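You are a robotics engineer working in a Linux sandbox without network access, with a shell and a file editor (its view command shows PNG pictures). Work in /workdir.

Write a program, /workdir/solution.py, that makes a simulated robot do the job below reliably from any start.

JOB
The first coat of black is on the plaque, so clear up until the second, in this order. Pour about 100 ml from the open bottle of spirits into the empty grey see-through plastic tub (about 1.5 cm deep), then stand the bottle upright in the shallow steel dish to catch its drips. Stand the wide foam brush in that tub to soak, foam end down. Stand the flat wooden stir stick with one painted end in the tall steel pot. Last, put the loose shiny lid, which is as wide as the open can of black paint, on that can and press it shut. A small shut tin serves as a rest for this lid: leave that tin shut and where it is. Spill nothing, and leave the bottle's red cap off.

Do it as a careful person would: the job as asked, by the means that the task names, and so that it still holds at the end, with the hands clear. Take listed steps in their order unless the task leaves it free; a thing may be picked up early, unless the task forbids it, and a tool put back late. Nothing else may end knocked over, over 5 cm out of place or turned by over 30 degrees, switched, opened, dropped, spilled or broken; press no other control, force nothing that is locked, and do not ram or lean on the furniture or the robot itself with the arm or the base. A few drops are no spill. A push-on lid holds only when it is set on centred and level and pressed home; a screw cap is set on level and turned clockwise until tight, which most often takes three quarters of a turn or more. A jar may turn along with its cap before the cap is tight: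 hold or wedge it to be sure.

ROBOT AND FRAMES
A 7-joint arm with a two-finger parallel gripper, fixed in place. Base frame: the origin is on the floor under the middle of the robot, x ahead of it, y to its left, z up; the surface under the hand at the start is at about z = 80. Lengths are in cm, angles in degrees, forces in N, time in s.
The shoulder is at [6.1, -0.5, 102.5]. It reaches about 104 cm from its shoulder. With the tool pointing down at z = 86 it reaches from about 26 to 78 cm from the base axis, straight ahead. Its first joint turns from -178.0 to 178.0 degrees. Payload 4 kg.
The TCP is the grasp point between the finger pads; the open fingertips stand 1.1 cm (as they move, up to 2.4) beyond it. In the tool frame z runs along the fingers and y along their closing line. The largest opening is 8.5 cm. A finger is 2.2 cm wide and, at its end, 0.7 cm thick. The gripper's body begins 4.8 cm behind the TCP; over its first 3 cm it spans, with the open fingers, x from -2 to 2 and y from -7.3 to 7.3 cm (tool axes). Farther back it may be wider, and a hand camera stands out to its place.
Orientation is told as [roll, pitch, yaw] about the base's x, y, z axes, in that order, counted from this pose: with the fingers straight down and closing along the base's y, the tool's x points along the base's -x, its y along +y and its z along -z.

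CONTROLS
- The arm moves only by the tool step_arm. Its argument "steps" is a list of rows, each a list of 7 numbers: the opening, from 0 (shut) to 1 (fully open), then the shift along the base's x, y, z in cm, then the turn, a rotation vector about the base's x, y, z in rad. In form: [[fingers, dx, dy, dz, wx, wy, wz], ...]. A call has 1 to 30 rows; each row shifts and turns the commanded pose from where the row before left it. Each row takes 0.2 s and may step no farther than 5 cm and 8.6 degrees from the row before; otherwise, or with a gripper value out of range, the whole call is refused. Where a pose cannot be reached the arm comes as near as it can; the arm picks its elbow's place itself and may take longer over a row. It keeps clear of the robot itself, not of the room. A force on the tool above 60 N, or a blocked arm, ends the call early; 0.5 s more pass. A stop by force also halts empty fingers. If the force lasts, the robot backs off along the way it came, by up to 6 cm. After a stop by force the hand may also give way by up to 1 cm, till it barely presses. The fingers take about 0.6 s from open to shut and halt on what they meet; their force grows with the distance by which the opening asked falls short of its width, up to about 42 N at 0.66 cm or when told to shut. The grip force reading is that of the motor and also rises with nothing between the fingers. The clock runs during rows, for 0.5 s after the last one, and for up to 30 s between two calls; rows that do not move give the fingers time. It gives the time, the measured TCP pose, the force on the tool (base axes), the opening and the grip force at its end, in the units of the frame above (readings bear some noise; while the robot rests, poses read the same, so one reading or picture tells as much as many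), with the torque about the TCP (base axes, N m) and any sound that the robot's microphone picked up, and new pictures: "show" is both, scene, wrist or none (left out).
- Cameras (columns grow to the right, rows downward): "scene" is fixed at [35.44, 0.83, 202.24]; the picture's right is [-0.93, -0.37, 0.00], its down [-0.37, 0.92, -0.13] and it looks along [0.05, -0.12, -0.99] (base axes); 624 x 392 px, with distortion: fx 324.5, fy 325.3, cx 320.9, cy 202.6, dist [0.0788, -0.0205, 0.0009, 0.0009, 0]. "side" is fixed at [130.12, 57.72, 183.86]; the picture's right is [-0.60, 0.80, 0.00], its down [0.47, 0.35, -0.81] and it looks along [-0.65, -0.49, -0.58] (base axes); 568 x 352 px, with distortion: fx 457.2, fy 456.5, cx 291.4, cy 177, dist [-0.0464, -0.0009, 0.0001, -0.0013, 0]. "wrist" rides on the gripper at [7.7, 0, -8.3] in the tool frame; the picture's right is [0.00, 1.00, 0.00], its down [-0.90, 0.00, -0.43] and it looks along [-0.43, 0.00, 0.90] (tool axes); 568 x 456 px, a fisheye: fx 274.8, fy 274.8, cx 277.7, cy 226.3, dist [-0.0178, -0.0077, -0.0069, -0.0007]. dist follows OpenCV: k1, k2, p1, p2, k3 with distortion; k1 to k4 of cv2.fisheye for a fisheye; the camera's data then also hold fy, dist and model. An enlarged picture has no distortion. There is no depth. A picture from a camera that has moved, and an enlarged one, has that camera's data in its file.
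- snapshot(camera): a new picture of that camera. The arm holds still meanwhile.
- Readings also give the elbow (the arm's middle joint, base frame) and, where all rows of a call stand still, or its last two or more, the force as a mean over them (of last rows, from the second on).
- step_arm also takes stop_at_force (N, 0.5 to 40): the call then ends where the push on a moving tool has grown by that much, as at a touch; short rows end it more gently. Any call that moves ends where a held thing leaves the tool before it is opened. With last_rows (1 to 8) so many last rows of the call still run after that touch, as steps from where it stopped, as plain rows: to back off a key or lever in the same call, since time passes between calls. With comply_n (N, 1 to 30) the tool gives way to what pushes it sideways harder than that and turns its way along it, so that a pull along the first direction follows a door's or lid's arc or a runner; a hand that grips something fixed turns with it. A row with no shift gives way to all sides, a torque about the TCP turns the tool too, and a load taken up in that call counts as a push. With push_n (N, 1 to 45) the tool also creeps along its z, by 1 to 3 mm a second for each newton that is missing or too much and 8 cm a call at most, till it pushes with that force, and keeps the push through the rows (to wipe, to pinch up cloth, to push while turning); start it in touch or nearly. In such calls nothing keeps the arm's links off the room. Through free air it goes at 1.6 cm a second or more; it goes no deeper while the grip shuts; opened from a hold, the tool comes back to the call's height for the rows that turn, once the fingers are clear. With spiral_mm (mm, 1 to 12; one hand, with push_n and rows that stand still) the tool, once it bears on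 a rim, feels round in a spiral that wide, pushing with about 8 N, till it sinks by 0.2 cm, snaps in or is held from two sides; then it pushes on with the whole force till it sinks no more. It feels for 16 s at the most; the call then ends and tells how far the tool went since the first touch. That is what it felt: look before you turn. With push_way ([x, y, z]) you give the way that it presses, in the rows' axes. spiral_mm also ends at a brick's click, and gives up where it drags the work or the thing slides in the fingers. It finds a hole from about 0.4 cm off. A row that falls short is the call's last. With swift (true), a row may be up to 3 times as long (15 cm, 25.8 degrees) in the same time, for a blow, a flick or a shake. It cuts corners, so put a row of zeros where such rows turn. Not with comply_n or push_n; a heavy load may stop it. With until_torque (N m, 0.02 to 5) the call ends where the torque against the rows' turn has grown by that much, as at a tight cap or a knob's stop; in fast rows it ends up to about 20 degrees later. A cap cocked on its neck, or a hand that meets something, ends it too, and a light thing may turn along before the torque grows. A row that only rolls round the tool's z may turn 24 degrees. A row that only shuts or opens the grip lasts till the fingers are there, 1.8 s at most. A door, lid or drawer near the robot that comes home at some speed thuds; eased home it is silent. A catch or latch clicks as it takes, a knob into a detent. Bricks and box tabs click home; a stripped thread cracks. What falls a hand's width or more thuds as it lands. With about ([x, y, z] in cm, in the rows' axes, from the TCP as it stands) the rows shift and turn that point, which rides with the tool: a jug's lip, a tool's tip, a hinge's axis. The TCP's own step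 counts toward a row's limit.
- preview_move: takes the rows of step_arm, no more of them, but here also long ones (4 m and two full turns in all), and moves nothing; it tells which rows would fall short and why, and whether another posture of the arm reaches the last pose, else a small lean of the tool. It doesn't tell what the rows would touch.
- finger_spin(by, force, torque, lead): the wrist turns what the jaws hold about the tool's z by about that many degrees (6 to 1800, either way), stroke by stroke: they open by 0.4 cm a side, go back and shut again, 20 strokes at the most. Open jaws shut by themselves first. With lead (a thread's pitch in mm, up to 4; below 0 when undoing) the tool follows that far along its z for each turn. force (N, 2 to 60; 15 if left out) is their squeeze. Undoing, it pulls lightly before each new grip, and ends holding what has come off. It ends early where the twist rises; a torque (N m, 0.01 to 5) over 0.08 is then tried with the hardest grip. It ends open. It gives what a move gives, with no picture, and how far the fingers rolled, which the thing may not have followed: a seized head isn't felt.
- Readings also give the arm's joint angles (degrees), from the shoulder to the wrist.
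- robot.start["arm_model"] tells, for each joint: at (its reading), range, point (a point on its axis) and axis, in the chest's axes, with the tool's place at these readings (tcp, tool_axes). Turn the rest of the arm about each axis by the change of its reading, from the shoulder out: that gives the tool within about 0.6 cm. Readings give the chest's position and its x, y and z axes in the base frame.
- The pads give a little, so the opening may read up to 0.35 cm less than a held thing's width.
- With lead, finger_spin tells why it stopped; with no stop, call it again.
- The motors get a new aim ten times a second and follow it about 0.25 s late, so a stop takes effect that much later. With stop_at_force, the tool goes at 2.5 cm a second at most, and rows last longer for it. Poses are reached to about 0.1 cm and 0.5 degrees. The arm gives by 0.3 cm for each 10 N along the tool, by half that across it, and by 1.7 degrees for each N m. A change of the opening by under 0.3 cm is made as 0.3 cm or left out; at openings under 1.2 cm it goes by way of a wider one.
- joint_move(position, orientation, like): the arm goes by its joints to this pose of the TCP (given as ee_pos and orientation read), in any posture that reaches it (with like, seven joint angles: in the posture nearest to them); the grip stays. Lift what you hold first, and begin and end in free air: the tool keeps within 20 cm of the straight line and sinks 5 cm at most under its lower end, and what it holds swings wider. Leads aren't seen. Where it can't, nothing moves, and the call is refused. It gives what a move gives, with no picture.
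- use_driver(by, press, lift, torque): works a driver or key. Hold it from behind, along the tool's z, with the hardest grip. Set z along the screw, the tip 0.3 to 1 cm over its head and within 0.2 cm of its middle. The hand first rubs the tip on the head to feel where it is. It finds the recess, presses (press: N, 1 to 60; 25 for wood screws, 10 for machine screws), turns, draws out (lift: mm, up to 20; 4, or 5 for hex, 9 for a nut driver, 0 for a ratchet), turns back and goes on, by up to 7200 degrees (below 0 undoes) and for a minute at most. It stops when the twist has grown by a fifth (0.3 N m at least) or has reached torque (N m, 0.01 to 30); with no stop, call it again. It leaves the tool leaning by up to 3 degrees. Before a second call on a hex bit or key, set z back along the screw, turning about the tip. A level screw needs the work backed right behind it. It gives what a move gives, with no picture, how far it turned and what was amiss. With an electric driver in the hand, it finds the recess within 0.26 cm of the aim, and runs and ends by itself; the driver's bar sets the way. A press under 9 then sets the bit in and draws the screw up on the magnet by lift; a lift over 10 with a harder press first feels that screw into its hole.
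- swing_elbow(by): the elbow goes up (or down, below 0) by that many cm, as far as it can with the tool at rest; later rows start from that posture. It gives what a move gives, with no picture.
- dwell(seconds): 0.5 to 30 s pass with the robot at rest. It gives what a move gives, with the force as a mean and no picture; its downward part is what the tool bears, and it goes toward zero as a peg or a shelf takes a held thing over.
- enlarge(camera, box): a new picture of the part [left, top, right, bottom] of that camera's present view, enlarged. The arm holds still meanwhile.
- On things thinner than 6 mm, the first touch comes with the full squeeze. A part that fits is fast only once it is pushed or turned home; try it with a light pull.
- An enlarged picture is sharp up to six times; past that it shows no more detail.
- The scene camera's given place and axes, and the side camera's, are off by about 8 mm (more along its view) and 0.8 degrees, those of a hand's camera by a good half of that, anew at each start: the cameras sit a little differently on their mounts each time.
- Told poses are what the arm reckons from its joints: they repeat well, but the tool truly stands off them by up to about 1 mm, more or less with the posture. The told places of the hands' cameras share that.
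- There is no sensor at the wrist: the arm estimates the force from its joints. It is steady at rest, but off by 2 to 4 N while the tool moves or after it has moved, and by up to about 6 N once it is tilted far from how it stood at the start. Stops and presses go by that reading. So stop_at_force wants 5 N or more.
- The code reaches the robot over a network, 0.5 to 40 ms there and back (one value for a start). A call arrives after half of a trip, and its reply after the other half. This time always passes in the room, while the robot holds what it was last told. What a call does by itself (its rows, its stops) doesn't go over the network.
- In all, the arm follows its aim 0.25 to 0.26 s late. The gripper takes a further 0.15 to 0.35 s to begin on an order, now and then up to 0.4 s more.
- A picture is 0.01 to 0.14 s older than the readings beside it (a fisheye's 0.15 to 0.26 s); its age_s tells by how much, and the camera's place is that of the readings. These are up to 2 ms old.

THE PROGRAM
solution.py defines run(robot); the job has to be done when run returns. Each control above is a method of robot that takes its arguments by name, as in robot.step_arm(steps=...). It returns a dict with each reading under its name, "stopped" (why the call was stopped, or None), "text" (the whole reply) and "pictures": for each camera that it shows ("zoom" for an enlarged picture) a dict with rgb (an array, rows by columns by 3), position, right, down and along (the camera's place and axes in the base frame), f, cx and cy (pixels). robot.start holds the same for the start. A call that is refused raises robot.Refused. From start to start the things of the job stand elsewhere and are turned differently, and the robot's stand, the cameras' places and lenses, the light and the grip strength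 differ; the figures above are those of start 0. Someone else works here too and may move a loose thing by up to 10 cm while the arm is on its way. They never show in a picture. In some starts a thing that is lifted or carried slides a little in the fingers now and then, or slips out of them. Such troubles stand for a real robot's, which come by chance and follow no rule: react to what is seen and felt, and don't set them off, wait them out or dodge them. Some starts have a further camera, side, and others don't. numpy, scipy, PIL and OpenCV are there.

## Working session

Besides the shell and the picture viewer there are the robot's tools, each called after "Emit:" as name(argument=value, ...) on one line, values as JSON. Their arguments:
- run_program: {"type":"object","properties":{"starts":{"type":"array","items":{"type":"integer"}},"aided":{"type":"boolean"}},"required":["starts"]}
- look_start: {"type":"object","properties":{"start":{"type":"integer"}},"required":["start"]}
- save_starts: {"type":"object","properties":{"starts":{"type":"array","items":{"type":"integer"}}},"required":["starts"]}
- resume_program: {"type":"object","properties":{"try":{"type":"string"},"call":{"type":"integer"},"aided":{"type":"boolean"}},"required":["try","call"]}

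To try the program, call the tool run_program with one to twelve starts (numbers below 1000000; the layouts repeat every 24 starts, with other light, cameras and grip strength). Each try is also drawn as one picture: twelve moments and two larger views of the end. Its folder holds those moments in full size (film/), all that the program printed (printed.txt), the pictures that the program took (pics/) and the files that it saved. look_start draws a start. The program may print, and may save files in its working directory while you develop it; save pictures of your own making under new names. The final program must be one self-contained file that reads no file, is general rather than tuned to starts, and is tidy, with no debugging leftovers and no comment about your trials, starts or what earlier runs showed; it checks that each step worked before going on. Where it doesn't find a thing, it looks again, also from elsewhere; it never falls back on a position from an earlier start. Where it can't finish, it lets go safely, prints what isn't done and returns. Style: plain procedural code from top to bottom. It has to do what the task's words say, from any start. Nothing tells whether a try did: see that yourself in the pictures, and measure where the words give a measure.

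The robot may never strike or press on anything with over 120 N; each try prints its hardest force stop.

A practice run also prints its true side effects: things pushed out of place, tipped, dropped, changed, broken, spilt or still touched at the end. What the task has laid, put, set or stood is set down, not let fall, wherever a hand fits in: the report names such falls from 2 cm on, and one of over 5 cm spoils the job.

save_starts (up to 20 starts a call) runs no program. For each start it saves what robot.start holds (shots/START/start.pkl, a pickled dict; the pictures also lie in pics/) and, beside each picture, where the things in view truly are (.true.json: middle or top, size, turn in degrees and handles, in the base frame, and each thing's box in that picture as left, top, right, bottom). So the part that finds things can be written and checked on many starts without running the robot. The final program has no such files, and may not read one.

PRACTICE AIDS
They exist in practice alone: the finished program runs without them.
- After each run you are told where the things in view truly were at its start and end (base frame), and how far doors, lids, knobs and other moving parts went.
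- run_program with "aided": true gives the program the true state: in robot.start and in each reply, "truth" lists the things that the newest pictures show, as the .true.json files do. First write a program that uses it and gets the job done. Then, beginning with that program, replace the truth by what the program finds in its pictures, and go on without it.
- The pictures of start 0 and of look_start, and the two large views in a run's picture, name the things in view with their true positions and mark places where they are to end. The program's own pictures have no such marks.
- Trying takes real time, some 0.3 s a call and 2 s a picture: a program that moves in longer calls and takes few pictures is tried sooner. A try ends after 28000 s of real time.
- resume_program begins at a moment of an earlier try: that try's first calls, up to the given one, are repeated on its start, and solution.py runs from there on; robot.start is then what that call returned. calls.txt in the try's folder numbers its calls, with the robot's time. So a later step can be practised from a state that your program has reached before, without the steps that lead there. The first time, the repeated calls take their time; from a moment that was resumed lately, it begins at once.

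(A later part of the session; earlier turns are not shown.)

```bash
cd /workdir && cat src/a_head.py src/b_arm.py
```

```text
"""Clear up the painting bench: pour spirits, put away bottle, brush and stick, shut the can.

Lengths are in cm and angles in degrees, in the robot's base frame. A pose is (position, axes).
"""
import warnings
from functools import partial

import cv2
import numpy as np
from scipy import ndimage, optimize
from scipy.spatial.transform import Rotation

TABLE = 80.0
UP = np.array([0.0, 0.0, 1.0])
TOOL_DOWN = np.diag([-1.0, 1.0, -1.0])
WRIST_BACK = 31.0   # from the TCP to the wrist's middle

# Radius and height of the room that each round thing takes up.
BULK = {"bottle": (3.9, 24.3), "tub": (5.0, 9.5), "dish": (7.5, 4.1), "pot": (4.0, 10.5),
        "can": (5.6, 10.9), "lid": (5.3, 8.2), "tin": (3.6, 7.5), "cap": (1.8, 2.2)}
# The robot's own column and the pole of its stand: x, y, radius, top.
STAND = [(6.0, 0.0, 6.5, 109.0), (-4.6, 17.0, 4.0, 250.0)]

arm = {}      # the robot, its model, its latest readings and its commanded pose
things = {}   # where each thing was last seen
in_way = {}   # further upright cylinders (x, y, radius, top) to keep clear of


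class Trouble(Exception):
    """A step cannot go on as planned."""


# ---------------------------------------------------------------- geometry

def unit(vector):
    return np.asarray(vector, float) / np.linalg.norm(vector)


def level(heading):
    """The level unit vector with this heading."""
    return np.array([np.cos(np.radians(heading)), np.sin(np.radians(heading)), 0.0])


def heading_of(vector):
    return float(np.degrees(np.arctan2(vector[1], vector[0])))


def wrapped(angle):
    return (angle + 180.0) % 360.0 - 180.0


def point(place, height):
    """The point at this height over the table."""
    return np.array([place[0], place[1], TABLE + height])


def apart(a, b):
    """The level distance between two places."""
    return float(np.hypot(a[0] - b[0], a[1] - b[1]))


def turn(axis, angle):
    return cv2.Rodrigues(unit(axis) * np.radians(angle))[0]


def turn_between(axes, goal):
    """The rotation vector (rad) that takes one set of axes to another."""
    return cv2.Rodrigues(goal @ axes.T)[0].ravel()


def aimed(heading, dip, roll=0.0):
    """Tool axes that point along a heading and dip below level; at roll 0 the camera is on top."""
    ahead, d = level(heading), np.radians(dip)
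    z = ahead * np.cos(d) - UP * np.sin(d)
    x = ahead * np.sin(d) + UP * np.cos(d)
    return np.column_stack([x, np.cross(z, x), z]) @ turn(UP, roll)


def shifted(pose, shift):
    return pose[0] + shift, pose[1]


def backed(pose, distance):
    return shifted(pose, -distance * pose[1][:, 2])


def bearing(place):
    """The heading from the shoulder to a place."""
    return heading_of(np.asarray(place[:2]) - arm["shoulder"][:2])


def line(start, end, cm=4.0, degrees=10.0):
    """Poses along the straight way to the end, without the start."""
    shift, spin = end[0] - start[0], turn_between(start[1], end[1])
    count = int(max(np.linalg.norm(shift) / cm, np.degrees(np.linalg.norm(spin)) / degrees)) + 1
    return [(start[0] + shift * f, cv2.Rodrigues(spin * f)[0] @ start[1])
            for f in np.arange(1, count + 1) / count]


def arc(start, end):
    """Poses on which the wrist goes round the robot's column to the end, without the start."""
    wrists = [backed(pose, WRIST_BACK)[0] - arm["shoulder"] for pose in (start, end)]
    swing = wrapped(heading_of(wrists[1]) - heading_of(wrists[0]))
    unswing = turn(UP, -swing)
    goal = unswing @ wrists[1]
    spin = turn_between(start[1], unswing @ end[1])
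    count = int(max(np.linalg.norm(goal - wrists[0]) / 4, abs(swing) / 6,
                    np.degrees(np.linalg.norm(spin)) / 10)) + 1
    poses = []
    for f in np.arange(1, count + 1) / count:
        about = turn(UP, swing * f)
        axes = about @ cv2.Rodrigues(spin * f)[0] @ start[1]
        tcp = arm["shoulder"] + about @ (wrists[0] + (goal - wrists[0]) * f) + WRIST_BACK * axes[:, 2]
        tcp[2] = start[0][2] + (end[0][2] - start[0][2]) * f
        poses.append((tcp, axes))
    return poses


# ---------------------------------------------------------------- the arm's model and route planning

# Balls (x, y, z, radius) that cover the hand and its camera, in the tool frame.
HAND = np.array([(0, 4.4, -6.5, 1.9), (0, -4.4, -6.5, 1.9), (0, 0, -8.8, 4.0), (0, 0, -13, 4.2),
                 (7.8, 0, -9.5, 2.4), (4.8, 2.6, -15.5, 2.7), (4.8, -2.6, -15.5, 2.7),
                 (0, 0, -18, 4.6), (0, 0, -22.5, 4.6), (0, 0, -27, 4.6), (0, 0, -31, 5.6)], float)
OPEN_FINGERS = np.array([(0, side * y, z, r) for side in (-1, 1)
                         for y, z, r in ((4.9, 0, 1.3), (5.6, -3.5, 1.7), (5.7, -7.5, 1.7))], float)
SHUT_FINGERS = np.array([(0, 0, 0.6, 1.8), (0, 1.8, -2.8, 1.8), (0, -1.8, -2.8, 1.8)], float)
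MOST_BALLS = 13
RAISED = np.array([0, 0, 0, 65, 0, 0, 0.0])   # shoulder and elbow angles that hold the wrist high


def chain(joints, model=None):
    """For rows of joint angles: the TCPs, the tool axes, and a point and the axis of each joint."""
    model = model or arm["model"]
    axes, origin = np.tile(np.eye(3), (len(joints), 1, 1)), np.zeros((len(joints), 3))
    points, hinges = [], []
    for hinge, at, angle in zip(model["axis"], model["point"], np.radians(joints).T):
        points.append(axes @ at + origin)
        hinges.append(axes @ hinge)
        cross = np.cross(np.eye(3), hinge)
        local = (np.eye(3) + np.sin(angle)[:, None, None] * cross
                 + (1 - np.cos(angle))[:, None, None] * (cross @ cross))
        axes = axes @ local
        origin = points[-1] - axes @ at
    return axes @ model["tcp"] + origin, axes @ model["tool"], np.stack(points, 1), np.stack(hinges, 1)


def load_model(start):
    """Restate the given arm model in the base frame, with all joints at zero."""
    given, chest = start["arm_model"], np.array(start["chest position"])
    model = {"axis": [unit(a) for a in given["axis"]], "point": np.array(given["point"]) + chest,
             "tcp": np.array(given["tcp"]) + chest,
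             "tool": Rotation.from_matrix(np.array(given["tool_axes"]).T).as_matrix()}
    tcp, tool, points, hinges = (part[0] for part in chain(-np.array([given["at"]]), model))
    arm["model"] = {"axis": hinges, "point": points, "tcp": tcp, "tool": tool}
    arm["range"] = np.array(given["range"], float)
    arm["shoulder"] = np.array([points[0, 0], points[0, 1], points[1, 2]])


def settle(joints, tcps, tools, rounds):
    """Move the joints to the poses by the least turns, as the arm does; also gives the miss in cm."""
    for _ in range(rounds):
        tcp, tool, points, hinges = chain(joints)
        twist = 0.5 * np.cross(tool, tools, axis=1).sum(2)
        miss = np.concatenate([(tcps - tcp) / 30, twist], 1)
        rates = np.concatenate([np.cross(hinges, tcp[:, None] - points) / 30, hinges], 2)
        weights = np.linalg.solve(rates.transpose(0, 2, 1) @ rates + 1e-3 * np.eye(6), miss[..., None])
        joints = joints + np.degrees(np.clip((rates @ weights)[..., 0], -0.5, 0.5))
    return joints, 30 * np.linalg.norm(miss, axis=1)


def postures(pose):
    """The two elbow-up postures for a pose, one for each bend of the wrist."""
    points = arm["model"]["point"]
    upper, fore = points[3, 2] - points[1, 2], points[5, 2] - points[3, 2]
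    wrist = backed(pose, WRIST_BACK)[0] - arm["shoulder"]
    reach = np.clip(np.linalg.norm(wrist), upper - fore + 1, upper + fore - 1)
    elbow = np.arccos((reach ** 2 - upper ** 2 - fore ** 2) / (2 * upper * fore))
    lean = (np.arctan2(np.hypot(*wrist[:2]), wrist[2])
            - np.arctan2(fore * np.sin(elbow), upper + fore * np.cos(elbow)))
    first = [heading_of(wrist), np.degrees(lean), 0.0, np.degrees(elbow)]
    rest = (turn(UP, first[0]) @ turn([0, 1, 0], first[1] + first[3])).T @ pose[1] @ arm["model"]["tool"].T
    a, b, c = euler(rest, "ZYZ")
    return [np.array(first + [-a, b, -c]), np.array(first + [wrapped(180 - a), -b, wrapped(180 - c)])]


def euler(matrix, order):
    with warnings.catch_warnings():
        warnings.simplefilter("ignore")
        return Rotation.from_matrix(matrix).as_euler(order, degrees=True)


def obstacles():
    """The names and the cylinders (x, y, radius, top) of all that stands about."""
    found = [("stand", part) for part in STAND]
    found += [(name, (*things[name][:2], radius, TABLE + height))
              for name, (radius, height) in BULK.items() if name in things]
    found += [(name, part) for name, parts in in_way.items() for part in parts]
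    return [name for name, _ in found], np.array([part for _, part in found], float)


def leg(poses, balls, touching=()):
    """A part of a route: its poses, the balls of the fingers and their load, and what may be touched."""
    padding = np.tile([0.0, 0.0, 0.0, -99.0], (MOST_BALLS - len(balls), 1))
    return {"poses": poses, "balls": np.vstack([HAND, balls, padding]), "touching": touching}


def clearances(joints, balls, counted, cylinders):
    """For rows of joint angles: the room left to the obstacles that count, and to the table."""
    tcp, tool, points, _ = chain(joints)
    links = [points[:, 3] + f * (points[:, 5] - points[:, 3]) for f in (0.0, 0.2, 0.4, 0.6, 0.8)]
    links.append(0.7 * points[:, 3] + 0.3 * points[:, 1])
    centres = np.concatenate([tcp[:, None] + balls[..., :3] @ tool.transpose(0, 2, 1), np.stack(links, 1)], 1)
    radii = np.concatenate([balls[..., 3], np.tile([7.5, 6.5, 5.5, 5.5, 5.5, 6.5], (len(joints), 1))], 1)
    aside = np.hypot(centres[..., :1] - cylinders[:, 0], centres[..., 1:2] - cylinders[:, 1]) - cylinders[:, 2]
    above = centres[..., 2:] - cylinders[:, 3]
    room = (np.hypot(np.maximum(aside, 0), np.maximum(above, 0)) - radii[..., None]).min(1)
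    height = centres[..., 2] - radii - TABLE
    height[:, len(HAND):len(HAND) + MOST_BALLS] = 99.0
    return np.where(counted, room, 99.0).min(1), height.min(1)


def rehearse(starts, routes):
    """Follow each route from its posture in the model. Gives the last postures and a cost for each."""
    names, cylinders = obstacles()
    steps = []
    for route in routes:
        steps.append([])
        for part in route:
            counted = [name not in part["touching"] for name in names]
            steps[-1] += [(*pose, part["balls"], counted) for pose in part["poses"]]
    joints = np.array(starts, float)
    room, height, slack = (np.full(len(routes), 99.0) for _ in range(3))
    jump, miss, travel = (np.zeros(len(routes)) for _ in range(3))
    for index in range(max(map(len, steps))):
        on = np.array([k for k, route in enumerate(steps) if index < len(route)])
        tcps, tools, balls, counted = (np.array(part) for part in zip(*(steps[k][index] for k in on)))
        moved, missed = settle(joints[on], tcps, tools, 4)
        change = np.abs(moved - joints[on]).max(1)
        free = np.minimum(moved - arm["range"][:, 0], arm["range"][:, 1] - moved) * [1, 1, 1, 1.5, 0.7, 1, 0.7]
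        near, low = clearances(moved, balls, counted, cylinders)
        joints[on] = moved
        room[on], height[on] = np.minimum(room[on], near), np.minimum(height[on], low)
        slack[on] = np.minimum(slack[on], np.minimum(free.min(1), moved[:, 3] - 12))
        jump[on], miss[on] = np.maximum(jump[on], change), np.maximum(miss[on], missed)
        travel[on] += change
    cost = (8 * np.exp(-room / 1.5) + 2 * np.exp(-height / 1.5) + 8 * np.exp(-slack.clip(0) / 6)
            + (jump / 25) ** 2 + travel / 400)
    cost[(room < 0.3) | (height < 0.3) | (slack < 2) | (miss > 0.3) | (jump > 50)] = np.inf
    return joints, cost


def plan(stages, what, held=None, anew=False, beam=8):
    """Choose the option of the first stage from which all stages go best.

    A stage takes the pose where it begins and what is held there. It gives options, each with its
    "legs", perhaps a "cost" and what is "held" after it. With anew, the arm is free to take the
    first pose in any posture.
    """
    states = [{"cost": 0.0, "joints": arm["joints"], "pose": arm["aim"], "held": held, "first": None}]
    for number, stage in enumerate(stages):
        trials = [(state, option, state["joints"]) for state in states
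                  for option in stage(state["pose"], state["held"])]
        if anew and number == 0:
            trials = [(state, option, joints) for state, option, _ in trials
                      for joints in postures(option["legs"][0]["poses"][0])]
        ends, costs = rehearse([trial[2] for trial in trials], [trial[1]["legs"] for trial in trials])
        states = [{"cost": state["cost"] + option.get("cost", 0.0) + cost, "joints": end,
                   "pose": option["legs"][-1]["poses"][-1], "held": option.get("held", state["held"]),
                   "first": state["first"] or dict(option, posture=joints)}
                  for (state, option, joints), end, cost in zip(trials, ends, costs) if np.isfinite(cost)]
        states = sorted(states, key=lambda state: state["cost"])[:beam]
        if not states:
            raise Trouble(f"no clear way to {what}")
    return dict(states[0]["first"], total=states[0]["cost"])


# ---------------------------------------------------------------- moving

def noted(reply):
    """Keep the readings of a reply."""
    arm["reply"] = reply
    arm["joints"] = np.array(reply["joint angles"], float)
    arm["pose"] = (np.array(reply["ee_pos"], float),
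                   Rotation.from_euler("xyz", reply["orientation"], degrees=True).as_matrix() @ TOOL_DOWN)
    return reply


def off_aim():
    """Whether the tool stands clearly off its commanded pose."""
    return (np.linalg.norm(arm["pose"][0] - arm["aim"][0]) > 0.8
            or np.linalg.norm(turn_between(arm["pose"][1], arm["aim"][1])) > np.radians(3))


def move(poses, cm=3.5, degrees=7.0, **options):
    """Go through the poses. Gives True if a touch that was asked for ended the move."""
    marks = [arm["aim"]]
    for pose in poses:
        marks += line(marks[-1], pose, cm, degrees)
    for first in range(0, len(marks) - 1, 30):
        part = marks[first:first + 31]
        rows = [[arm["opening"], *(b[0] - a[0]).tolist(), *turn_between(a[1], b[1]).tolist()]
                for a, b in zip(part, part[1:])]
        reply = noted(arm["robot"].step_arm(steps=rows, **options))
        arm["aim"] = part[-1]
        if reply["stopped"] or off_aim():
            arm["aim"] = arm["pose"]
            if reply["stopped"] and "stop_at_force" in options:
                return True
            raise Trouble(f"a move ended early ({reply['stopped'] or 'out of reach'})")
    return False


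def follow(legs, **options):
    return move([pose for part in legs for pose in part["poses"]], **options)


def set_fingers(gap, rows=4):
    """Ask for this gap (cm) and give the gap that the fingers reach."""
    arm["opening"] = float(np.clip(gap / 8.5, 0.0, 1.0))
    return noted(arm["robot"].step_arm(steps=[[arm["opening"]] + [0.0] * 6] * rows))["finger_gap"]


def travel(goal, balls=OPEN_FINGERS):
    """Go by the joints to a posture, directly or with the arm raised on the way."""
    _, cylinders = obstacles()
    balls = leg([], balls)["balls"]
    start = arm["joints"]
    best, least = None, np.inf
    for begin, end in [(a, b) for a in (0, 0.3, 0.6, 1) for b in (0, 0.3, 0.6, 1)]:
        marks = [start] + [q + share * (RAISED - q) * [0, 1, 0, 1, 0, 0, 0]
                           for q, share in ((start, begin), (goal, end)) if share] + [goal]
        path = np.vstack([np.linspace(a, b, int(np.abs(b - a).max() / 4) + 2) for a, b in zip(marks, marks[1:])])
        room, height = clearances(path, np.tile(balls, (len(path), 1, 1)), True, cylinders)
        tcp, tool, _, _ = chain(path)
        lowest = (tcp[:, None, 2] + tool[:, 2] @ balls[:, :3].T - balls[:, 3]).min(1) - TABLE
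        free = np.minimum(room, np.minimum(height, lowest))
        cost = 400 * np.exp(-free.min() / 1.5) + len(path) + 6 * len(marks)
        if free.min() >= min(1.0, free[0] - 0.1, free[-1] - 0.1) and cost < least:
            best, least = marks, cost
    if best is None:
        raise Trouble("no clear way for a change of posture")
    for a, b in zip(best, best[1:]):
        count = int((np.abs(b - a) * [1, 1, 1, 1, 1, 1, 0.4]).max() / 55) + 1
        for joints in np.linspace(a, b, count + 1)[1:]:
            tcp, tool = (part[0] for part in chain(joints[None])[:2])
            reply = noted(arm["robot"].joint_move(position=tcp.tolist(), like=joints.tolist(),
                                                  orientation=euler(tool @ TOOL_DOWN, "xyz").tolist()))
            arm["aim"] = tcp, tool
            if reply["stopped"] or off_aim():
                arm["aim"] = arm["pose"]
                raise Trouble(f"a change of posture ended early ({reply['stopped']})")


def begin(option, balls=OPEN_FINGERS):
    """Take the posture in which a planned option begins, and follow its first leg."""
    tcp, tool = option["legs"][0]["poses"][0]
    travel(settle(option["posture"][None], tcp[None], tool[None], 6)[0][0], balls)
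    follow(option["legs"][:1])


def weight(seconds):
    """The mean downward force on the resting tool."""
    return -noted(arm["robot"].dwell(seconds=seconds))["mean force"][2]


def ways_up(start, _, touching=(), balls=OPEN_FINGERS):
    """Options to bring the empty hand up and away from where it has worked."""
    return [{"cost": back / 20 + (14 - rise) / 8,
             "legs": [leg(line(start, shifted(backed(start, back), rise * UP)), balls, touching)]}
            for back in (0, 4) for rise in (6, 10, 14)]
```

```bash
cd /workdir && cat src/d_bottle.py src/d_stand.py src/d_lid.py src/x_dev.py
```

```text
# ---------------------------------------------------------------- the bottle

BOTTLE_GRIP = 9.5       # how high on the bottle the fingers hold it
BOTTLE_DIP = 12.0
CARRY = 12.5            # how high the bottle's foot is carried
# By tilt: the height of the bottle's mouth over the table, and how far it stays short of the tub's middle.
POUR_TILTS = [0, 30, 50, 65, 78, 90, 110]
POUR_HEIGHTS = [36.8, 32.0, 25.5, 20.0, 15.5, 13.6, 12.6]
POUR_SHORT = [12.0, 6.0, 3.0, 1.5, 1.0, 1.0, 1.0]


def bottle_balls(grip):
    """The open fingers with the bottle between them."""
    axis = aimed(0, BOTTLE_DIP).T @ UP
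    return np.vstack([OPEN_FINGERS, [(*(axis * (height - grip)), radius) for height, radius in
                                     ((2.5, 4.4), (6.5, 4.2), (10.5, 4.2), (14.5, 4.0), (19, 2.8), (23, 1.9))]])


def bottle_grips(*_):
    options = []
    for offset in range(-120, 121, 15):
        hold = point(things["bottle"], BOTTLE_GRIP), aimed(bearing(things["bottle"]) + offset, BOTTLE_DIP)
        ready = shifted(backed(hold, 11), 2 * UP)
        above = shifted(ready, 10 * UP)
        lifted = shifted(hold, CARRY * UP)
        options.append({"hold": hold, "ready": ready, "held": BOTTLE_GRIP, "legs": [
            leg([above] + line(above, ready), OPEN_FINGERS),
            leg(line(ready, hold) + line(hold, lifted), OPEN_FINGERS, ["bottle"])]})
    return options


def pour_pose(heading, side, tilt, grip):
    """The pose that tilts the bottle to one side of the heading, with its mouth over the tub."""
    tilted = turn(level(heading), -side * tilt)
    mouth = (point(things["tub"], np.interp(tilt, POUR_TILTS, POUR_HEIGHTS))
             - level(heading + 90 * side) * np.interp(tilt, POUR_TILTS, POUR_SHORT))
    return mouth - tilted @ UP * (BULK["bottle"][1] - grip), tilted @ aimed(heading, BOTTLE_DIP)


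def pours(start, grip):
    options, balls = [], bottle_balls(grip)
    for heading in bearing(things["tub"]) + np.arange(-120, 121, 15):
        for side in (-1, 1):
            tilting = [pour_pose(heading, side, tilt, grip) for tilt in range(0, 101, 10)]
            options.append({"heading": heading, "side": side,
                            "legs": [leg(arc(start, tilting[0]), balls, ["bottle"]),
                                     leg(tilting[1:] + tilting[-2::-1], balls, ["bottle", "tub"])]})
    return options


def bottle_stands(start, grip):
    options = []
    for offset in range(-150, 151, 15):
        stood = point(things["dish"], 0.4 + grip), aimed(bearing(things["dish"]) + offset, BOTTLE_DIP)
        above, clear = point(stood[0], CARRY + grip), backed(stood, 8)
        options.append({"stood": stood, "legs": [
            leg(arc(start, (above, stood[1])), bottle_balls(grip), ["bottle"]),
            leg(line((above, stood[1]), stood) + line(stood, clear), OPEN_FINGERS, ["bottle", "dish"])]})
    return options


# ---------------------------------------------------------------- the brush and the stick

# Lengths along each count from its middle towards the tip, the end that goes down. "holds" and "dips"
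# are the ways to grip it, "around" is the fingers' gap beforehand. It is stood with its tip "aside" of
# the vessel's middle, leaning by "lean", and may then settle at a slant of up to "slant".
LONG = {"brush": {"tip": 11.8, "butt": 9.3, "half": 3.8, "thick": 1.1, "around": 4.0, "holds": (-4, -6.5, -2.5),
                  "dips": (55, 70, 90), "into": "tub", "aside": 0.0, "lean": 9.0, "slant": 30.0},
        "stick": {"tip": 15.0, "butt": 15.0, "half": 1.4, "thick": 2.7, "around": 4.8,
                  "holds": (-4, -2, -6, -8, 0, -10, -12, 1.5), "dips": (90, 75),
                  "into": "pot", "aside": 0.8, "lean": 12.0, "slant": 25.0}}
FLOOR = 0.3   # the height of the floor of the tub and of the pot


def finger_reach(gap):
    """How far the fingertips stand beyond the TCP at this gap."""
    return 2.4 - 5.7 + np.sqrt(5.7 ** 2 - (gap / 2 - 0.63) ** 2)


def finger_balls(gap):
    return SHUT_FINGERS[[0, 0, 1, 2]] + np.outer([1, -1, 0.7, -0.7], [0, gap / 2, 0, 0])


def long_grips(name, *_):
    shape, place = LONG[name], things[name]
    along, fingers = level(place["heading"]), finger_balls(shape["around"])
    options = []
    for rank, where in enumerate(shape["holds"]):
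        for steepness, dip in enumerate(shape["dips"]):
            for roll in (0, 180):
                axes = aimed(place["heading"], dip, roll)
                corner = (finger_reach(shape["thick"]) * axes[:, 2]
                          + 1.1 * axes[:, 0] * np.sign(-axes[2, 0]) * (dip < 90))
                hold = point(place["middle"], 0.12) + along * where - corner, axes
                ready = shifted(hold, 10 * UP)
                tip = axes.T @ (point(place["middle"], 0.5) + along * shape["tip"] - hold[0])
                options.append({"hold": hold, "ready": ready, "cost": 0.3 * rank + 0.8 * steepness + roll / 400,
                                "held": {"tip": tip, "along": axes.T @ along},
                                "legs": [leg([shifted(ready, 4 * UP), ready], fingers),
                                         leg(line(ready, hold) + line(hold, shifted(ready, 4 * UP)), fingers)]})
    return options


def long_balls(name, held):
    shape = LONG[name]
    spots = np.linspace(1.5, shape["tip"] + shape["butt"] - 1, 9)
    return np.vstack([SHUT_FINGERS, [(*(held["tip"] - held["along"] * s), shape["half"] + 0.4 if s < 7 else 1.6)
                                     for s in spots]])


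def leaning(name, heading):
    """Cylinders that cover the brush or stick where it leans towards this heading."""
    shape = LONG[name]
    length, foot = shape["tip"] + shape["butt"], point(things[shape["into"]], 0)
    return [(*(foot + level(heading) * length * share * np.sin(np.radians(shape["slant"])))[:2], 3.0,
             TABLE + length * np.cos(np.radians(shape["slant"] * share))) for share in (0.4, 0.7, 1.0)]


def long_stands(name, _, held):
    """Options to stand the held thing in its vessel, leaning away from the hand or towards it."""
    shape = LONG[name]
    vessel = things[shape["into"]]
    own = np.column_stack([held["along"], unit(np.cross(held["along"], np.cross([0, 1, 0], held["along"])))])
    later = [things["lid"], things["can"], (things["lid"] + things["can"]) / 2]
    if name == "brush":
        later += [things["stick"]["middle"] + level(things["stick"]["heading"])[:2] * s for s in (-9, -4)]
    options = []
    for heading in range(0, 360, 15):
        across = level(heading + 90)
        down = turn(across, shape["lean"]) @ -UP
        crowding = sum(np.exp(-apart(leaning(name, heading)[-1], place) / 8) for place in later)
        for side in (-1, 1):
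            axes = Rotation.align_vectors([down, side * across], own.T)[0].as_matrix()
            stood = point(vessel, FLOOR) + level(heading) * shape["aside"] - axes @ held["tip"], axes
            above = shifted(stood, (BULK[shape["into"]][1] + 3.5) * UP)
            towards_hand = axes[:, 2] @ level(heading) < 0
            options.append({"stood": stood, "above": above, "heading": heading,
                            "cost": 4 * crowding + 0.8 * towards_hand, "legs": [
                                leg([shifted(above, 3 * UP), above], long_balls(name, held)),
                                leg(line(above, stood) + line(stood, backed(stood, 7)),
                                    finger_balls(shape["around"] + 1))]})
    return options


# ---------------------------------------------------------------- the lid

LID_RADIUS = 5.25
LID_REST = 7.85         # the height of the lid's middle on the tin
CAN_TOP = 10.9
LID_BITE = 1.25         # how far the fingertips reach over the lid's edge
LID_SHORT = 1.9         # how far short of the can's middle the lid is set down, for the lower finger


def lid_balls(held):
    ring = [(*(held + 3.2 * np.array([np.cos(a), 0, np.sin(a)])), 2.3) for a in np.radians(range(0, 360, 60))]
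    return np.vstack([SHUT_FINGERS, ring])


def lid_grips(*_):
    options, beyond = [], LID_RADIUS - LID_BITE + finger_reach(0.7)
    for offset in range(-165, 166, 10):
        for roll in (-90, 90):
            axes = aimed(bearing(things["lid"]) + offset, 0, roll)
            hold = backed((point(things["lid"], LID_REST), axes), beyond)
            ready = backed(hold, 4)
            above, lifted = shifted(ready, 9 * UP), shifted(hold, 6 * UP)
            options.append({"hold": hold, "ready": ready, "held": np.array([0, 0, beyond]), "legs": [
                leg([above] + line(above, ready), SHUT_FINGERS),
                leg(line(ready, hold) + line(hold, lifted), SHUT_FINGERS, ["lid", "tin"])]})
    return options


def lid_sets(start, held):
    options = []
    for offset in range(-90, 91, 15):
        heading = bearing(things["can"]) + offset
        axes = turn(UP, heading - heading_of(start[1][:, 2])) @ start[1]
        laid = point(things["can"], CAN_TOP + 0.35) - level(heading) * LID_SHORT - axes @ held, axes
        above = shifted(laid, 3 * UP)
        for height in (19, 28, 37):
            raised, over = (point(start[0], height), start[1]), (point(laid[0], height), axes)
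            options.append({"laid": laid, "above": above, "legs": [
                leg(line(start, raised) + arc(raised, over) + line(over, above), lid_balls(held),
                    ["lid", "tin", "can"]),
                leg(line(above, laid) + line(laid, backed(laid, 4)), SHUT_FINGERS, ["lid", "can"])]})
    return options


import pickle, sys, time, json, os
LOG=[]; TR={}
NAMES={'spirits bottle':'bottle','rinsing tub':'tub','steel parts dish':'dish','dish':'dish','brush pot':'pot','black enamel can':'can','black enamel can lid':'lid','small enamel tin':'tin','lid':'cap','wide foam brush':'brush','stir stick':'stick','turntable tray':'turntable'}
STD={'time_s','ee_pos','orientation','contact_force','ft_torque','finger_gap','gripper_force','joint angles','elbow','chest position','chest axes','truth','pictures','text','stopped','mean force',"joints allow a turn about the tool's z of"}
def eat(r):
    for t in r.get('truth') or []:
        TR[t['name']]=t
def truth_things(tr=None):
    for n,t in (tr or TR).items():
        k=NAMES.get(n)
        if k is None: continue
        c=np.array(t.get('centre') or t['top'],float)
        if k in('brush','stick'): things[k]={'middle':c[:2],'heading':t['yaw']}
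        elif k=='turntable': in_way['clutter']=[(c[0],c[1],13,87)]
        else: things[k]=c[:2]
    if 'lid' in things and 'tin' not in things: things['tin']=things['lid']
class Spy:
    def __init__(s,robot): s.r=robot; s.start=robot.start; s.Refused=robot.Refused; s.n=0; eat(robot.start)
    def __getattr__(s,name):
        def f(**kw):
            r=getattr(s.r,name)(**kw); s.n+=1; eat(r)
            LOG.append((s.n,name,kw,{k:v for k,v in r.items() if k!='pictures'}))
            if 'ee_pos' in r:
                ex={k[:90]:str(v)[:120] for k,v in r.items() if k not in STD}
                CALLS.write(f"{s.n} {name} t={r['time_s']} p={r['ee_pos']} o={r['orientation']} F={r.get('mean force',r['contact_force'])} gap={r['finger_gap']} g={r['gripper_force']} q={[round(x) for x in r['joint angles']]} {r['stopped'] or ''} {ex or ''}\n")
            return r
        return f
def dev_start(robot):
    global CALLS
    sys.stdout=open('out.txt','w',buffering=1); CALLS=open('spy.txt','w',buffering=1)
    np.set_printoptions(suppress=True,precision=2,linewidth=160)
    if 'arm_model' not in robot.start: robot.start['arm_model']=pickle.load(open('/workdir/shots/0/start.pkl','rb'))['arm_model']
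    return Spy(robot)
def dev_setup(robot):
    robot=dev_start(robot); arm['robot']=robot; load_model(robot.start); noted(robot.start); arm['aim']=arm['pose']; arm['opening']=1.0 if robot.start['gripper_force']<5 and robot.start['finger_gap']>.5 else 0.0
    return robot
def dump(): pickle.dump(LOG,open('log.pkl','wb'))
def brief(tag=''):
    r=arm['reply']; print(tag,r['time_s'],r['ee_pos'],'F',r.get('mean force',r['contact_force']),'T',r['ft_torque'],'gap',r['finger_gap'],r['gripper_force'],r['stopped'] or '',{k:v for k,v in r.items() if k not in STD} or '')
def dproject(c,P):
    d=np.asarray(P,float)-c['position']; x,y,z=d@c['right'],d@c['down'],d@c['along']
    x,y=x/z,y/z; r2=x*x+y*y; k=c.get('dist')
    if c.get('model')=='fisheye':
        r=np.sqrt(r2)+1e-9; t=np.arctan(r); s=t*(1+k[0]*t**2+k[1]*t**4+k[2]*t**6+k[3]*t**8)/r; x,y=x*s,y*s
    elif k is not None:
        s=1+k[0]*r2+k[1]*r2**2+k[4]*r2**3; x,y=x*s+2*k[2]*x*y+k[3]*(r2+2*x*x),y*s+k[2]*(r2+2*y*y)+2*k[3]*x*y
    return np.stack([c['cx']+c['f']*x,c['cy']+c.get('fy',c['f'])*y],-1)
def snap(c='wrist'): return arm['robot'].snapshot(camera=c)['pictures'][c]
FIX={}
def dzoom(name,P,half):
    if name=='wrist': c=snap()
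    else:
        if name not in FIX: FIX[name]=snap(name)
        c=FIX[name]
    u,v=dproject(c,P); h=half*c['f']/np.linalg.norm(np.array(P)-c['position']); H,W=c['rgb'].shape[:2]
    try: return arm['robot'].enlarge(camera=name,box=[int(max(0,u-h)),int(max(0,v-h*.7)),int(min(W,u+h)),int(min(H,v+h*.7))])['pictures']['zoom']
    except arm['robot'].Refused as e: print('zoom refused',e)
def offline(n):
    import glob
    s=pickle.load(open(f'/workdir/shots/{n}/start.pkl','rb')); tr={}
    for m in (n,n+24,n-24):
        for f in glob.glob(f'/workdir/shots/{m}/pics/*true.json'):
            for t in json.load(open(f))['things']: tr.setdefault(t['name'],t)
    things.clear(); in_way.clear(); load_model(s); noted(s); arm['aim']=arm['pose']; truth_things(tr)
    if 'lid' not in things: things['lid']=things['tin']=np.array([26.9,-26.9])
    return s,tr
def loadpic(f):
    f=f.replace('.png',''); c=json.load(open(f+'.json'))
    for k in('position','right','down','along','dist'):
        if k in c: c[k]=np.array(c[k],float)
    c['rgb']=np.ascontiguousarray(cv2.imread(f+'.png')[:,:,::-1]); return c
def circ(c,r,h,n=90):
    a=np.linspace(0,2*np.pi,n,endpoint=False); return np.stack([c[0]+r*np.cos(a),c[1]+r*np.sin(a),np.full(n,TABLE+h)],-1)
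def draw(c,sets,sc=2,proj=None):
    im=cv2.resize(np.ascontiguousarray(c['rgb'][:,:,::-1]),None,fx=sc,fy=sc,interpolation=cv2.INTER_CUBIC)
    cols=[(0,0,255),(0,255,0),(255,0,0),(0,255,255),(255,0,255),(255,255,0)]
    for i,P in enumerate(sets):
        for u,v in ((proj or dproject)(c,P).reshape(-1,2)+.5)*sc-.5:
            if np.isfinite(u+v) and abs(u)+abs(v)<1e5: cv2.circle(im,(int(round(u)),int(round(v))),1,cols[i%6],-1)
    return im
```

```bash
cd /workdir && cat src/e4.py src/e5.py t_plan.py why.py
```

```text
def run(robot):
    robot=dev_setup(robot); snap('scene'); snap('side'); truth_things()
    things.setdefault('lid',np.array([38,-25.]))
    o=plan([bottle_grips,pours,bottle_stands,ways_up],'x',anew=True)
    change_posture(o['legs'][0]['poses'][0],o['posture'])
    follow(o['legs'][:1]); snap(); dzoom('wrist',point(things['bottle'],12),14)
    move([o['hold']],cm=1.5); print(weight(2)); snap()
    print(set_fingers(0,5)); brief('grip'); snap()
    move([shifted(o['hold'],CARRY*UP)],cm=1.5); print(weight(2)); snap(); print(TR['spirits bottle'])
    o=plan([pours,bottle_stands,ways_up],'x')
    follow(o['legs'][:1],cm=2.5,degrees=5); snap()
    P=lambda a: pour_pose(o['heading'],o['side'],a,BOTTLE_GRIP)
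    move([P(a) for a in range(10,71,10)],cm=1.5,degrees=3)
    t=point(things['tub'],0); w0=None; lost=0
    for a in np.arange(72,100,2):
        move([P(a)],degrees=1); brief(a)
        ws=[weight(s) for s in (.5,.5,.5,.5,1,1,2)]
        print(a,np.array(ws),arm['reply']['time_s'],{k:v for k,v in arm['reply'].items() if k not in STD}); snap()
        print('  ',TR['spirits bottle']['tilt'],TR['spirits bottle']['centre'])
        dzoom('side',t+[0,0,7],13); dzoom('scene',t+[0,0,3],10)
        lost+=ws[0]-ws[-1]
        if lost>0.7: break
    move([P(a) for a in range(70,-1,-10)],cm=1.5,degrees=3); snap()
    dzoom('side',t+[0,0,4],8); dzoom('scene',t+[0,0,3],8)
    o=plan([bottle_stands,ways_up],'x')
    follow(o['legs'][:1],cm=2.5,degrees=5); snap()
    move([shifted(o['stood'],1.5*UP)],cm=2); 
    move([shifted(o['stood'],-1*UP)],cm=.3,stop_at_force=6); brief('down')
    set_fingers(8.5); move([backed(arm['aim'],8)],cm=2); follow(plan([ways_up],'x')['legs'])
    for d in (45,):
        p=(t+[0,0,22]-level(bearing(t))*14,aimed(bearing(t),d))
        o=plan([lambda s:[{'legs':[leg([p],OPEN_FINGERS)]}]],'x',anew=True); change_posture(p,o['posture']); dzoom('wrist',t+[0,0,4],9)
    dump()
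def run(robot):
    robot=dev_setup(robot); snap('scene'); snap('side'); truth_things()
    print(things)
    for name in ('brush','stick'):
        sh=LONG[name]; full={'brush':'wide foam brush','stick':'stir stick'}[name]
        o=plan([partial(long_grips,name)],'x',anew=True); begin(o); set_fingers(sh['around']); snap()
        move([shifted(o['hold'],1.0*UP)],cm=2.5)
        print(o['hold'][0]); move([shifted(o['hold'],-.5*UP)],cm=.15,stop_at_force=5); brief('touch'); print(weight(.5))
        move([o['hold']]); print(weight(.5),set_fingers(0),weight(.5)); snap()
        move([shifted(o['ready'],4*UP)],cm=2.5); snap(); print(TR[full]); held=o['held']; print(held)
        o=plan([partial(long_stands,name),ways_up],'x',held=held,anew=True); begin(o,long_balls(name,held)); snap(); print(TR[full]); brief('above')
        t=point(things[sh['into']],8)
        dzoom('side',t,18)
        move([shifted(o['stood'],1.0*UP)],cm=2); print(o['stood'][0])
        move([shifted(o['stood'],-.5*UP)],cm=.2,stop_at_force=5); brief('touch'); dzoom('side',t,18); print(TR[full])
        set_fingers(sh['around']+1); move([backed(arm['aim'],7)],cm=2); follow(plan([ways_up],'x')['legs']); dzoom('side',t,18); print(TR[full])
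        in_way[name]=leaning(name,o['heading'])
    L='black enamel can lid'
    o=plan([lid_grips,lid_sets],'x',anew=True); set_fingers(2.6); begin(o); dzoom('wrist',point(things['lid'],8),9)
    move([o['hold']],cm=1); snap(); print(set_fingers(0)); brief('lid'); dzoom('wrist',point(things['lid'],8),9); print(TR[L])
    move([shifted(o['hold'],6*UP)],cm=1); snap(); print(TR[L]); brief('lifted')
    o=plan([lid_sets],'x',held=o['held']); follow(o['legs'][:1]); snap(); print(TR[L]); brief('above'); dzoom('side',point(things['can'],11),12)
    dump()
from why import *
from dev import *
np.set_printoptions(suppress=True,precision=0,linewidth=160)
for n in [0]+list(range(2,24)):
    offline(n); out=f'{n} '; t0=time.time()
    for name in ('bottle','brush','stick','lid'):
      try:
        if name=='bottle':
            o=plan([bottle_grips,pours,bottle_stands,ways_up],'x',anew=True); out+=f"bottle {o['total']:.1f} | "; things['bottle']=things['dish']
        elif name=='lid':
            o=plan([lid_grips,lid_sets,partial(ways_up,touching=['can'],balls=SHUT_FINGERS)],'x',anew=True); out+=f"lid {o['total']:.1f} {wrapped(heading_of(o['hold'][1][:,2])-bearing(things['lid'])):.0f}"
        else:
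            o=plan([partial(long_grips,name)],'x',anew=True)
            out+=f"{name} {o['total']:.1f} dip {np.degrees(np.arcsin(-o['hold'][1][2,2])):.0f} c{o['cost']:.1f} "
            o=plan([partial(long_stands,name),ways_up],'x',held=o['held'],anew=True); out+=f"-> {o['total']:.1f} c{o['cost']:.1f} | "
            in_way[name]=leaning(name,o['heading'])
      except Trouble as e: out+=name+' FAIL | '
    print(out,round(time.time()-t0))
import dev, numpy as np, re
src=open('dev.py').read()
body=src[src.index('def rehearse'):src.index('def plan(')].replace("    return joints, cost","    WHY.append((room,height,slack,jump,miss,cost))\n    return joints, cost")
dev.WHY=[]; exec(body,dev.__dict__)
def show(k=-1,n=12):
    a=np.array(dev.WHY[k]).T
    print('feasible',np.isfinite(a[:,5]).sum(),'of',len(a),'fails room/height/slack/jump/miss',(a[:,0]<.3).sum(),(a[:,1]<.3).sum(),(a[:,2]<2).sum(),(a[:,3]>50).sum(),(a[:,4]>.3).sum())
    return a
def trace(q,legs,every=1):
    names,cyl=dev.obstacles(); q=np.array([q],float); k=0
    for part in legs:
        for p,R in part['poses']:
            q,m=dev.settle(q,p[None],R[None],4)
            rs=[(dev.clearances(q,part['balls'][None],np.ones((1,1),bool),cyl[i:i+1])[0][0],n) for i,n in enumerate(names) if n not in part['touching']]
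            if k%every==0: print(p,q[0].round(),round(m[0],1),round(min(rs)[0],1),min(rs)[1])
            k+=1
    return q[0]
```

```bash
cd /workdir && ls runs runs/008_start24 && cat runs/008_start24/spy.txt | cut -c1-220 && tail -50 runs/008_start24/calls.txt | cut -c1-150; cat runs/008_start24/out.txt | cut -c1-400
```

```text
runs:
003_start24
004_start24
005_start24
006_start24
007_start24
008_start24

runs/008_start24:
calls.txt
film
film.png
out.txt
pics
printed.txt
solution.py
spy.txt
3 joint_move t=193.8 p=[57.49, -7.23, 100.79] o=[-4.7, 20.2, 133.0] F=[-1.0, 1.8, -1.1] gap=8.52 g=0.1 q=[0, 19, 2, 95, 13, 49, -51]  
4 joint_move t=197.4 p=[63.14, -24.14, 96.68] o=[-0.1, 35.1, 65.8] F=[-0.8, 1.8, -0.7] gap=8.52 g=0.0 q=[-7, 54, 1, 46, 33, 91, -109]  
5 step_arm t=198.5 p=[63.12, -24.1, 92.71] o=[-0.1, 35.1, 65.8] F=[-0.1, 0.6, 0.6] gap=8.52 g=0.0 q=[-6, 55, 2, 50, 32, 86, -112]  
6 step_arm t=200.5 p=[63.12, -24.1, 92.75] o=[-0.2, 35.1, 65.8] F=[-0.36, 0.64, 0.08] gap=4.04 g=0.0 q=[-6, 55, 1, 50, 32, 86, -112]  
8 step_arm t=201.8 p=[63.16, -24.09, 83.72] o=[-0.2, 35.2, 65.8] F=[-2.3, 1.6, 0.5] gap=4.04 g=0.2 q=[-7, 61, 1, 56, 34, 77, -119]  
9 step_arm t=204.9 p=[63.13, -24.1, 82.47] o=[-0.1, 35.1, 65.8] F=[-1.1, 1.7, 2.0] gap=4.08 g=0.2 q=[-7, 62, 1, 56, 34, 76, -119] stopped in row 11: the force on the tool changed by as much as was asked; the commanded po
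10 dwell t=205.9 p=[63.14, -24.1, 82.48] o=[-0.2, 35.1, 65.8] F=[-1.17, 1.68, 1.48] gap=4.08 g=0.2 q=[-7, 62, 1, 56, 34, 76, -119]  
11 step_arm t=206.7 p=[63.15, -24.08, 82.69] o=[-0.2, 35.1, 65.8] F=[-1.2, 1.0, 0.7] gap=4.04 g=0.1 q=[-7, 62, 1, 56, 34, 76, -119]  
12 dwell t=207.7 p=[63.15, -24.08, 82.68] o=[-0.2, 35.1, 65.8] F=[-1.11, 0.96, 0.77] gap=4.04 g=0.2 q=[-7, 62, 1, 56, 34, 76, -119]  
13 step_arm t=209.6 p=[63.1, -24.12, 82.72] o=[0.1, 34.8, 66.4] F=[-0.4, 0.93, -0.07] gap=1.08 g=21.0 q=[-7, 61, 1, 56, 34, 76, -119]  
14 dwell t=210.7 p=[63.1, -24.12, 82.72] o=[0.1, 34.8, 66.4] F=[-0.22, 0.98, -0.26] gap=1.08 g=20.5 q=[-7, 61, 1, 56, 34, 76, -119]  
16 step_arm t=212.4 p=[63.05, -24.11, 96.71] o=[0.1, 34.8, 66.3] F=[-0.4, 1.6, -0.2] gap=1.08 g=21.0 q=[-6, 53, 2, 47, 32, 91, -108]  
18 joint_move t=215.4 p=[59.52, -9.46, 103.72] o=[-0.7, -7.9, 68.1] F=[-0.2, -0.8, -2.0] gap=1.08 g=20.9 q=[-14, 32, 0, 66, -8, 81, -96]  
19 joint_move t=218.1 p=[57.7, 3.4, 121.36] o=[-17.7, -46.5, 72.8] F=[0.8, 1.1, -2.7] gap=1.08 g=20.6 q=[-22, 11, 0, 84, -48, 73, -84]  
20 joint_move t=219.2 p=[55.38, 4.32, 112.73] o=[0.3, -46.2, 59.7] F=[0.7, 0.8, -0.2] gap=1.08 g=20.8 q=[-22, 15, 0, 92, -48, 73, -84]  
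21 step_arm t=220.1 p=[55.29, 4.3, 109.75] o=[0.0, -46.0, 60.0] F=[0.1, 0.3, -1.2] gap=1.08 g=20.7 q=[-22, 16, 0, 96, -50, 69, -79]  
25 step_arm t=222.2 p=[55.37, 4.28, 97.74] o=[0.1, -46.0, 59.9] F=[-0.5, 0.1, 0.2] gap=1.08 g=21.0 q=[-23, 25, -2, 107, -58, 56, -61]  
26 step_arm t=224.3 p=[55.36, 4.33, 96.29] o=[0.1, -46.1, 59.9] F=[0.0, 0.5, 2.5] gap=1.08 g=21.5 q=[-23, 27, -2, 108, -59, 55, -58]  
28 step_arm t=226.3 p=[55.37, 4.33, 96.19] o=[0.1, -46.1, 60.0] F=[0.35, 0.79, 1.12] gap=5.0 g=0.1 q=[-23, 27, -2, 108, -59, 54, -58]  
29 step_arm t=227.6 p=[52.8, -0.1, 101.14] o=[0.0, -46.0, 59.9] F=[0.9, 0.5, -1.1] gap=4.96 g=0.1 q=[-28, 22, 1, 106, -53, 64, -62]  
30 step_arm t=229.8 p=[52.82, -0.1, 115.14] o=[0.0, -46.0, 60.0] F=[0.3, 1.1, -1.0] gap=4.96 g=0.0 q=[-27, 14, 3, 89, -47, 81, -82]  
32 joint_move t=233.0 p=[45.96, -3.49, 96.47] o=[0.0, 0.0, 89.9] F=[0.0, 1.4, 1.3] gap=4.96 g=0.0 q=[-4, 17, 2, 102, 0, 61, -84]  
33 step_arm t=234.1 p=[45.98, -3.51, 92.48] o=[0.1, 0.0, 89.9] F=[-0.4, 0.5, 1.0] gap=4.96 g=0.1 q=[-4, 20, 2, 106, -1, 54, -84]  
34 step_arm t=235.4 p=[45.98, -3.51, 92.45] o=[0.0, 0.0, 89.9] F=[-0.58, 0.4, 0.64] gap=4.96 g=0.0 q=[-4, 20, 2, 106, -1, 54, -84]  
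36 step_arm t=236.8 p=[45.97, -3.48, 83.48] o=[0.1, 0.0, 89.9] F=[-0.1, -0.1, 0.1] gap=4.96 g=0.1 q=[-4, 29, 2, 112, -2, 38, -83]  
37 step_arm t=239.7 p=[45.97, -3.49, 82.14] o=[0.0, 0.0, 89.9] F=[-0.6, 0.9, 0.7] gap=4.72 g=0.8 q=[-4, 31, 2, 113, -2, 36, -83] stopped in row 11: the force on the tool changed by as much as was asked; the commanded pos
38 dwell t=240.7 p=[45.99, -3.49, 82.14] o=[0.0, 0.0, 89.9] F=[-0.84, 0.97, 1.21] gap=4.68 g=0.1 q=[-4, 31, 2, 113, -2, 36, -83]  
39 step_arm t=241.6 p=[45.98, -3.48, 82.45] o=[0.0, 0.0, 89.9] F=[-0.5, 1.3, -1.5] gap=4.68 g=0.1 q=[-4, 31, 2, 113, -2, 36, -83]  
40 dwell t=242.7 p=[45.98, -3.48, 82.44] o=[0.0, 0.0, 89.9] F=[-0.35, 1.25, -1.53] gap=4.68 g=0.0 q=[-4, 31, 2, 113, -2, 36, -83]  
41 step_arm t=244.4 p=[45.98, -3.48, 82.44] o=[0.0, 0.0, 89.9] F=[-0.37, 1.25, -1.53] gap=2.68 g=21.4 q=[-4, 31, 2, 113, -2, 36, -83]  
42 dwell t=245.4 p=[45.98, -3.48, 82.44] o=[0.0, 0.0, 89.9] F=[-0.37, 1.24, -1.54] gap=2.68 g=21.0 q=[-4, 31, 2, 113, -2, 36, -83]  
44 step_arm t=246.7 p=[46.0, -3.54, 91.83] o=[-0.3, 0.1, 89.9] F=[-0.9, 0.5, -1.5] gap=0.0 g=16.2 q=[-3, 21, 3, 106, -1, 52, -84] stopped in row 5: the held thing left the tool; the commanded pose is now the measured one
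151 176.2 s step_arm
152 177.5 s step_arm
153 180.1 s step_arm
154 190.2 s joint_move
155 190.2 s snapshot
156 190.2 s enlarge
157 190.3 s snapshot
158 190.3 s snapshot
159 193.8 s joint_move
160 197.4 s joint_move
161 198.5 s step_arm
162 200.5 s step_arm
163 200.5 s snapshot
164 201.8 s step_arm
165 204.9 s step_arm
166 205.9 s dwell
167 206.7 s step_arm
168 207.7 s dwell
169 209.6 s step_arm
170 210.7 s dwell
171 210.7 s snapshot
172 212.4 s step_arm
173 212.5 s snapshot
174 215.4 s joint_move
175 218.1 s joint_move
176 219.2 s joint_move
177 220.1 s step_arm
178 220.2 s snapshot
179 220.2 s snapshot
180 220.3 s enlarge
181 222.2 s step_arm
182 224.3 s step_arm
183 224.4 s enlarge
184 226.3 s step_arm
185 227.6 s step_arm
186 229.8 s step_arm
187 229.8 s enlarge
188 233.0 s joint_move
189 234.1 s step_arm
190 235.4 s step_arm
191 235.5 s snapshot
192 236.8 s step_arm
193 239.7 s step_arm
194 240.7 s dwell
195 241.6 s step_arm
196 242.7 s dwell
197 244.4 s step_arm
198 245.4 s dwell
199 245.4 s snapshot
200 246.7 s step_arm
{'bottle': array([30.6, 14.7]), 'tub': array([55.2,  4. ]), 'dish': array([30.5, 14.7]), 'brush': {'middle': array([ 61.3, -28.2]), 'heading': -114.0}, 'stick': {'middle': array([46., -2.]), 'heading': -90.0}, 'pot': array([ 27.5, -49.2]), 'can': array([ 80.4, -13.8]), 'lid': array([ 38., -25.]), 'tin': array([ 38., -25.]), 'cap': array([50., 30.])}
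[ 63.12 -24.11  82.72]
touch 204.9 [63.13, -24.1, 82.47] F [-1.1, 1.7, 2.0] T [0.04, -0.15, 0.36] gap 4.08 0.2 stopped in row 11: the force on the tool changed by as much as was asked; the commanded pose now lies on the row's line, as far along as the tool got {'stopped in row 11': "the force on the tool changed by as much as was asked; the commanded pose now lies on the row's line, as far along as the tool got"}
-1.48
-0.77 1.08 0.26
{'name': 'wide foam brush', 'centre': [61.3, -28.1, 94.8], 'size': [18.5, 6.0, 1.1], 'yaw': -114.0, 'tilt': 2, 'foot_top_z': [94.0, 95.6]}
{'tip': array([12.06,  0.  , 11.15]), 'along': array([ 0.82, -0.  ,  0.57])}
{'name': 'wide foam brush', 'centre': [56.0, 5.4, 105.0], 'size': [18.5, 6.0, 1.1], 'yaw': -121.0, 'tilt': 83, 'foot_top_z': [95.8, 114.3]}
above 220.1 [55.29, 4.3, 109.75] F [0.1, 0.3, -1.2] T [0.19, 0.1, 0.14] gap 1.08 20.7  
[55.38  4.31 96.72]
touch 224.3 [55.36, 4.33, 96.29] F [0.0, 0.5, 2.5] T [0.09, 0.09, 0.21] gap 1.08 21.5  
{'name': 'wide foam brush', 'centre': [56.0, 5.5, 91.6], 'size': [18.5, 6.0, 1.1], 'yaw': -121.0, 'tilt': 83, 'foot_top_z': [82.3, 100.8]}
{'name': 'wide foam brush', 'centre': [57.2, 7.8, 90.0], 'size': [18.5, 6.0, 1.1], 'yaw': -118.0, 'tilt': 53, 'foot_top_z': [82.3, 97.7]}
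[46.   -3.5  82.47]
touch 239.7 [45.97, -3.49, 82.14] F [-0.6, 0.9, 0.7] T [-0.01, 0.11, 0.16] gap 4.72 0.8 stopped in row 11: the force on the tool changed by as much as was asked; the commanded pose now lies on the row's line, as far along as the tool got {'stopped in row 11': "the force on the tool changed by as much as was asked; the commanded pose now lies on the row's line, as far along as the tool got"}
-1.21
1.53 2.68 1.54
```

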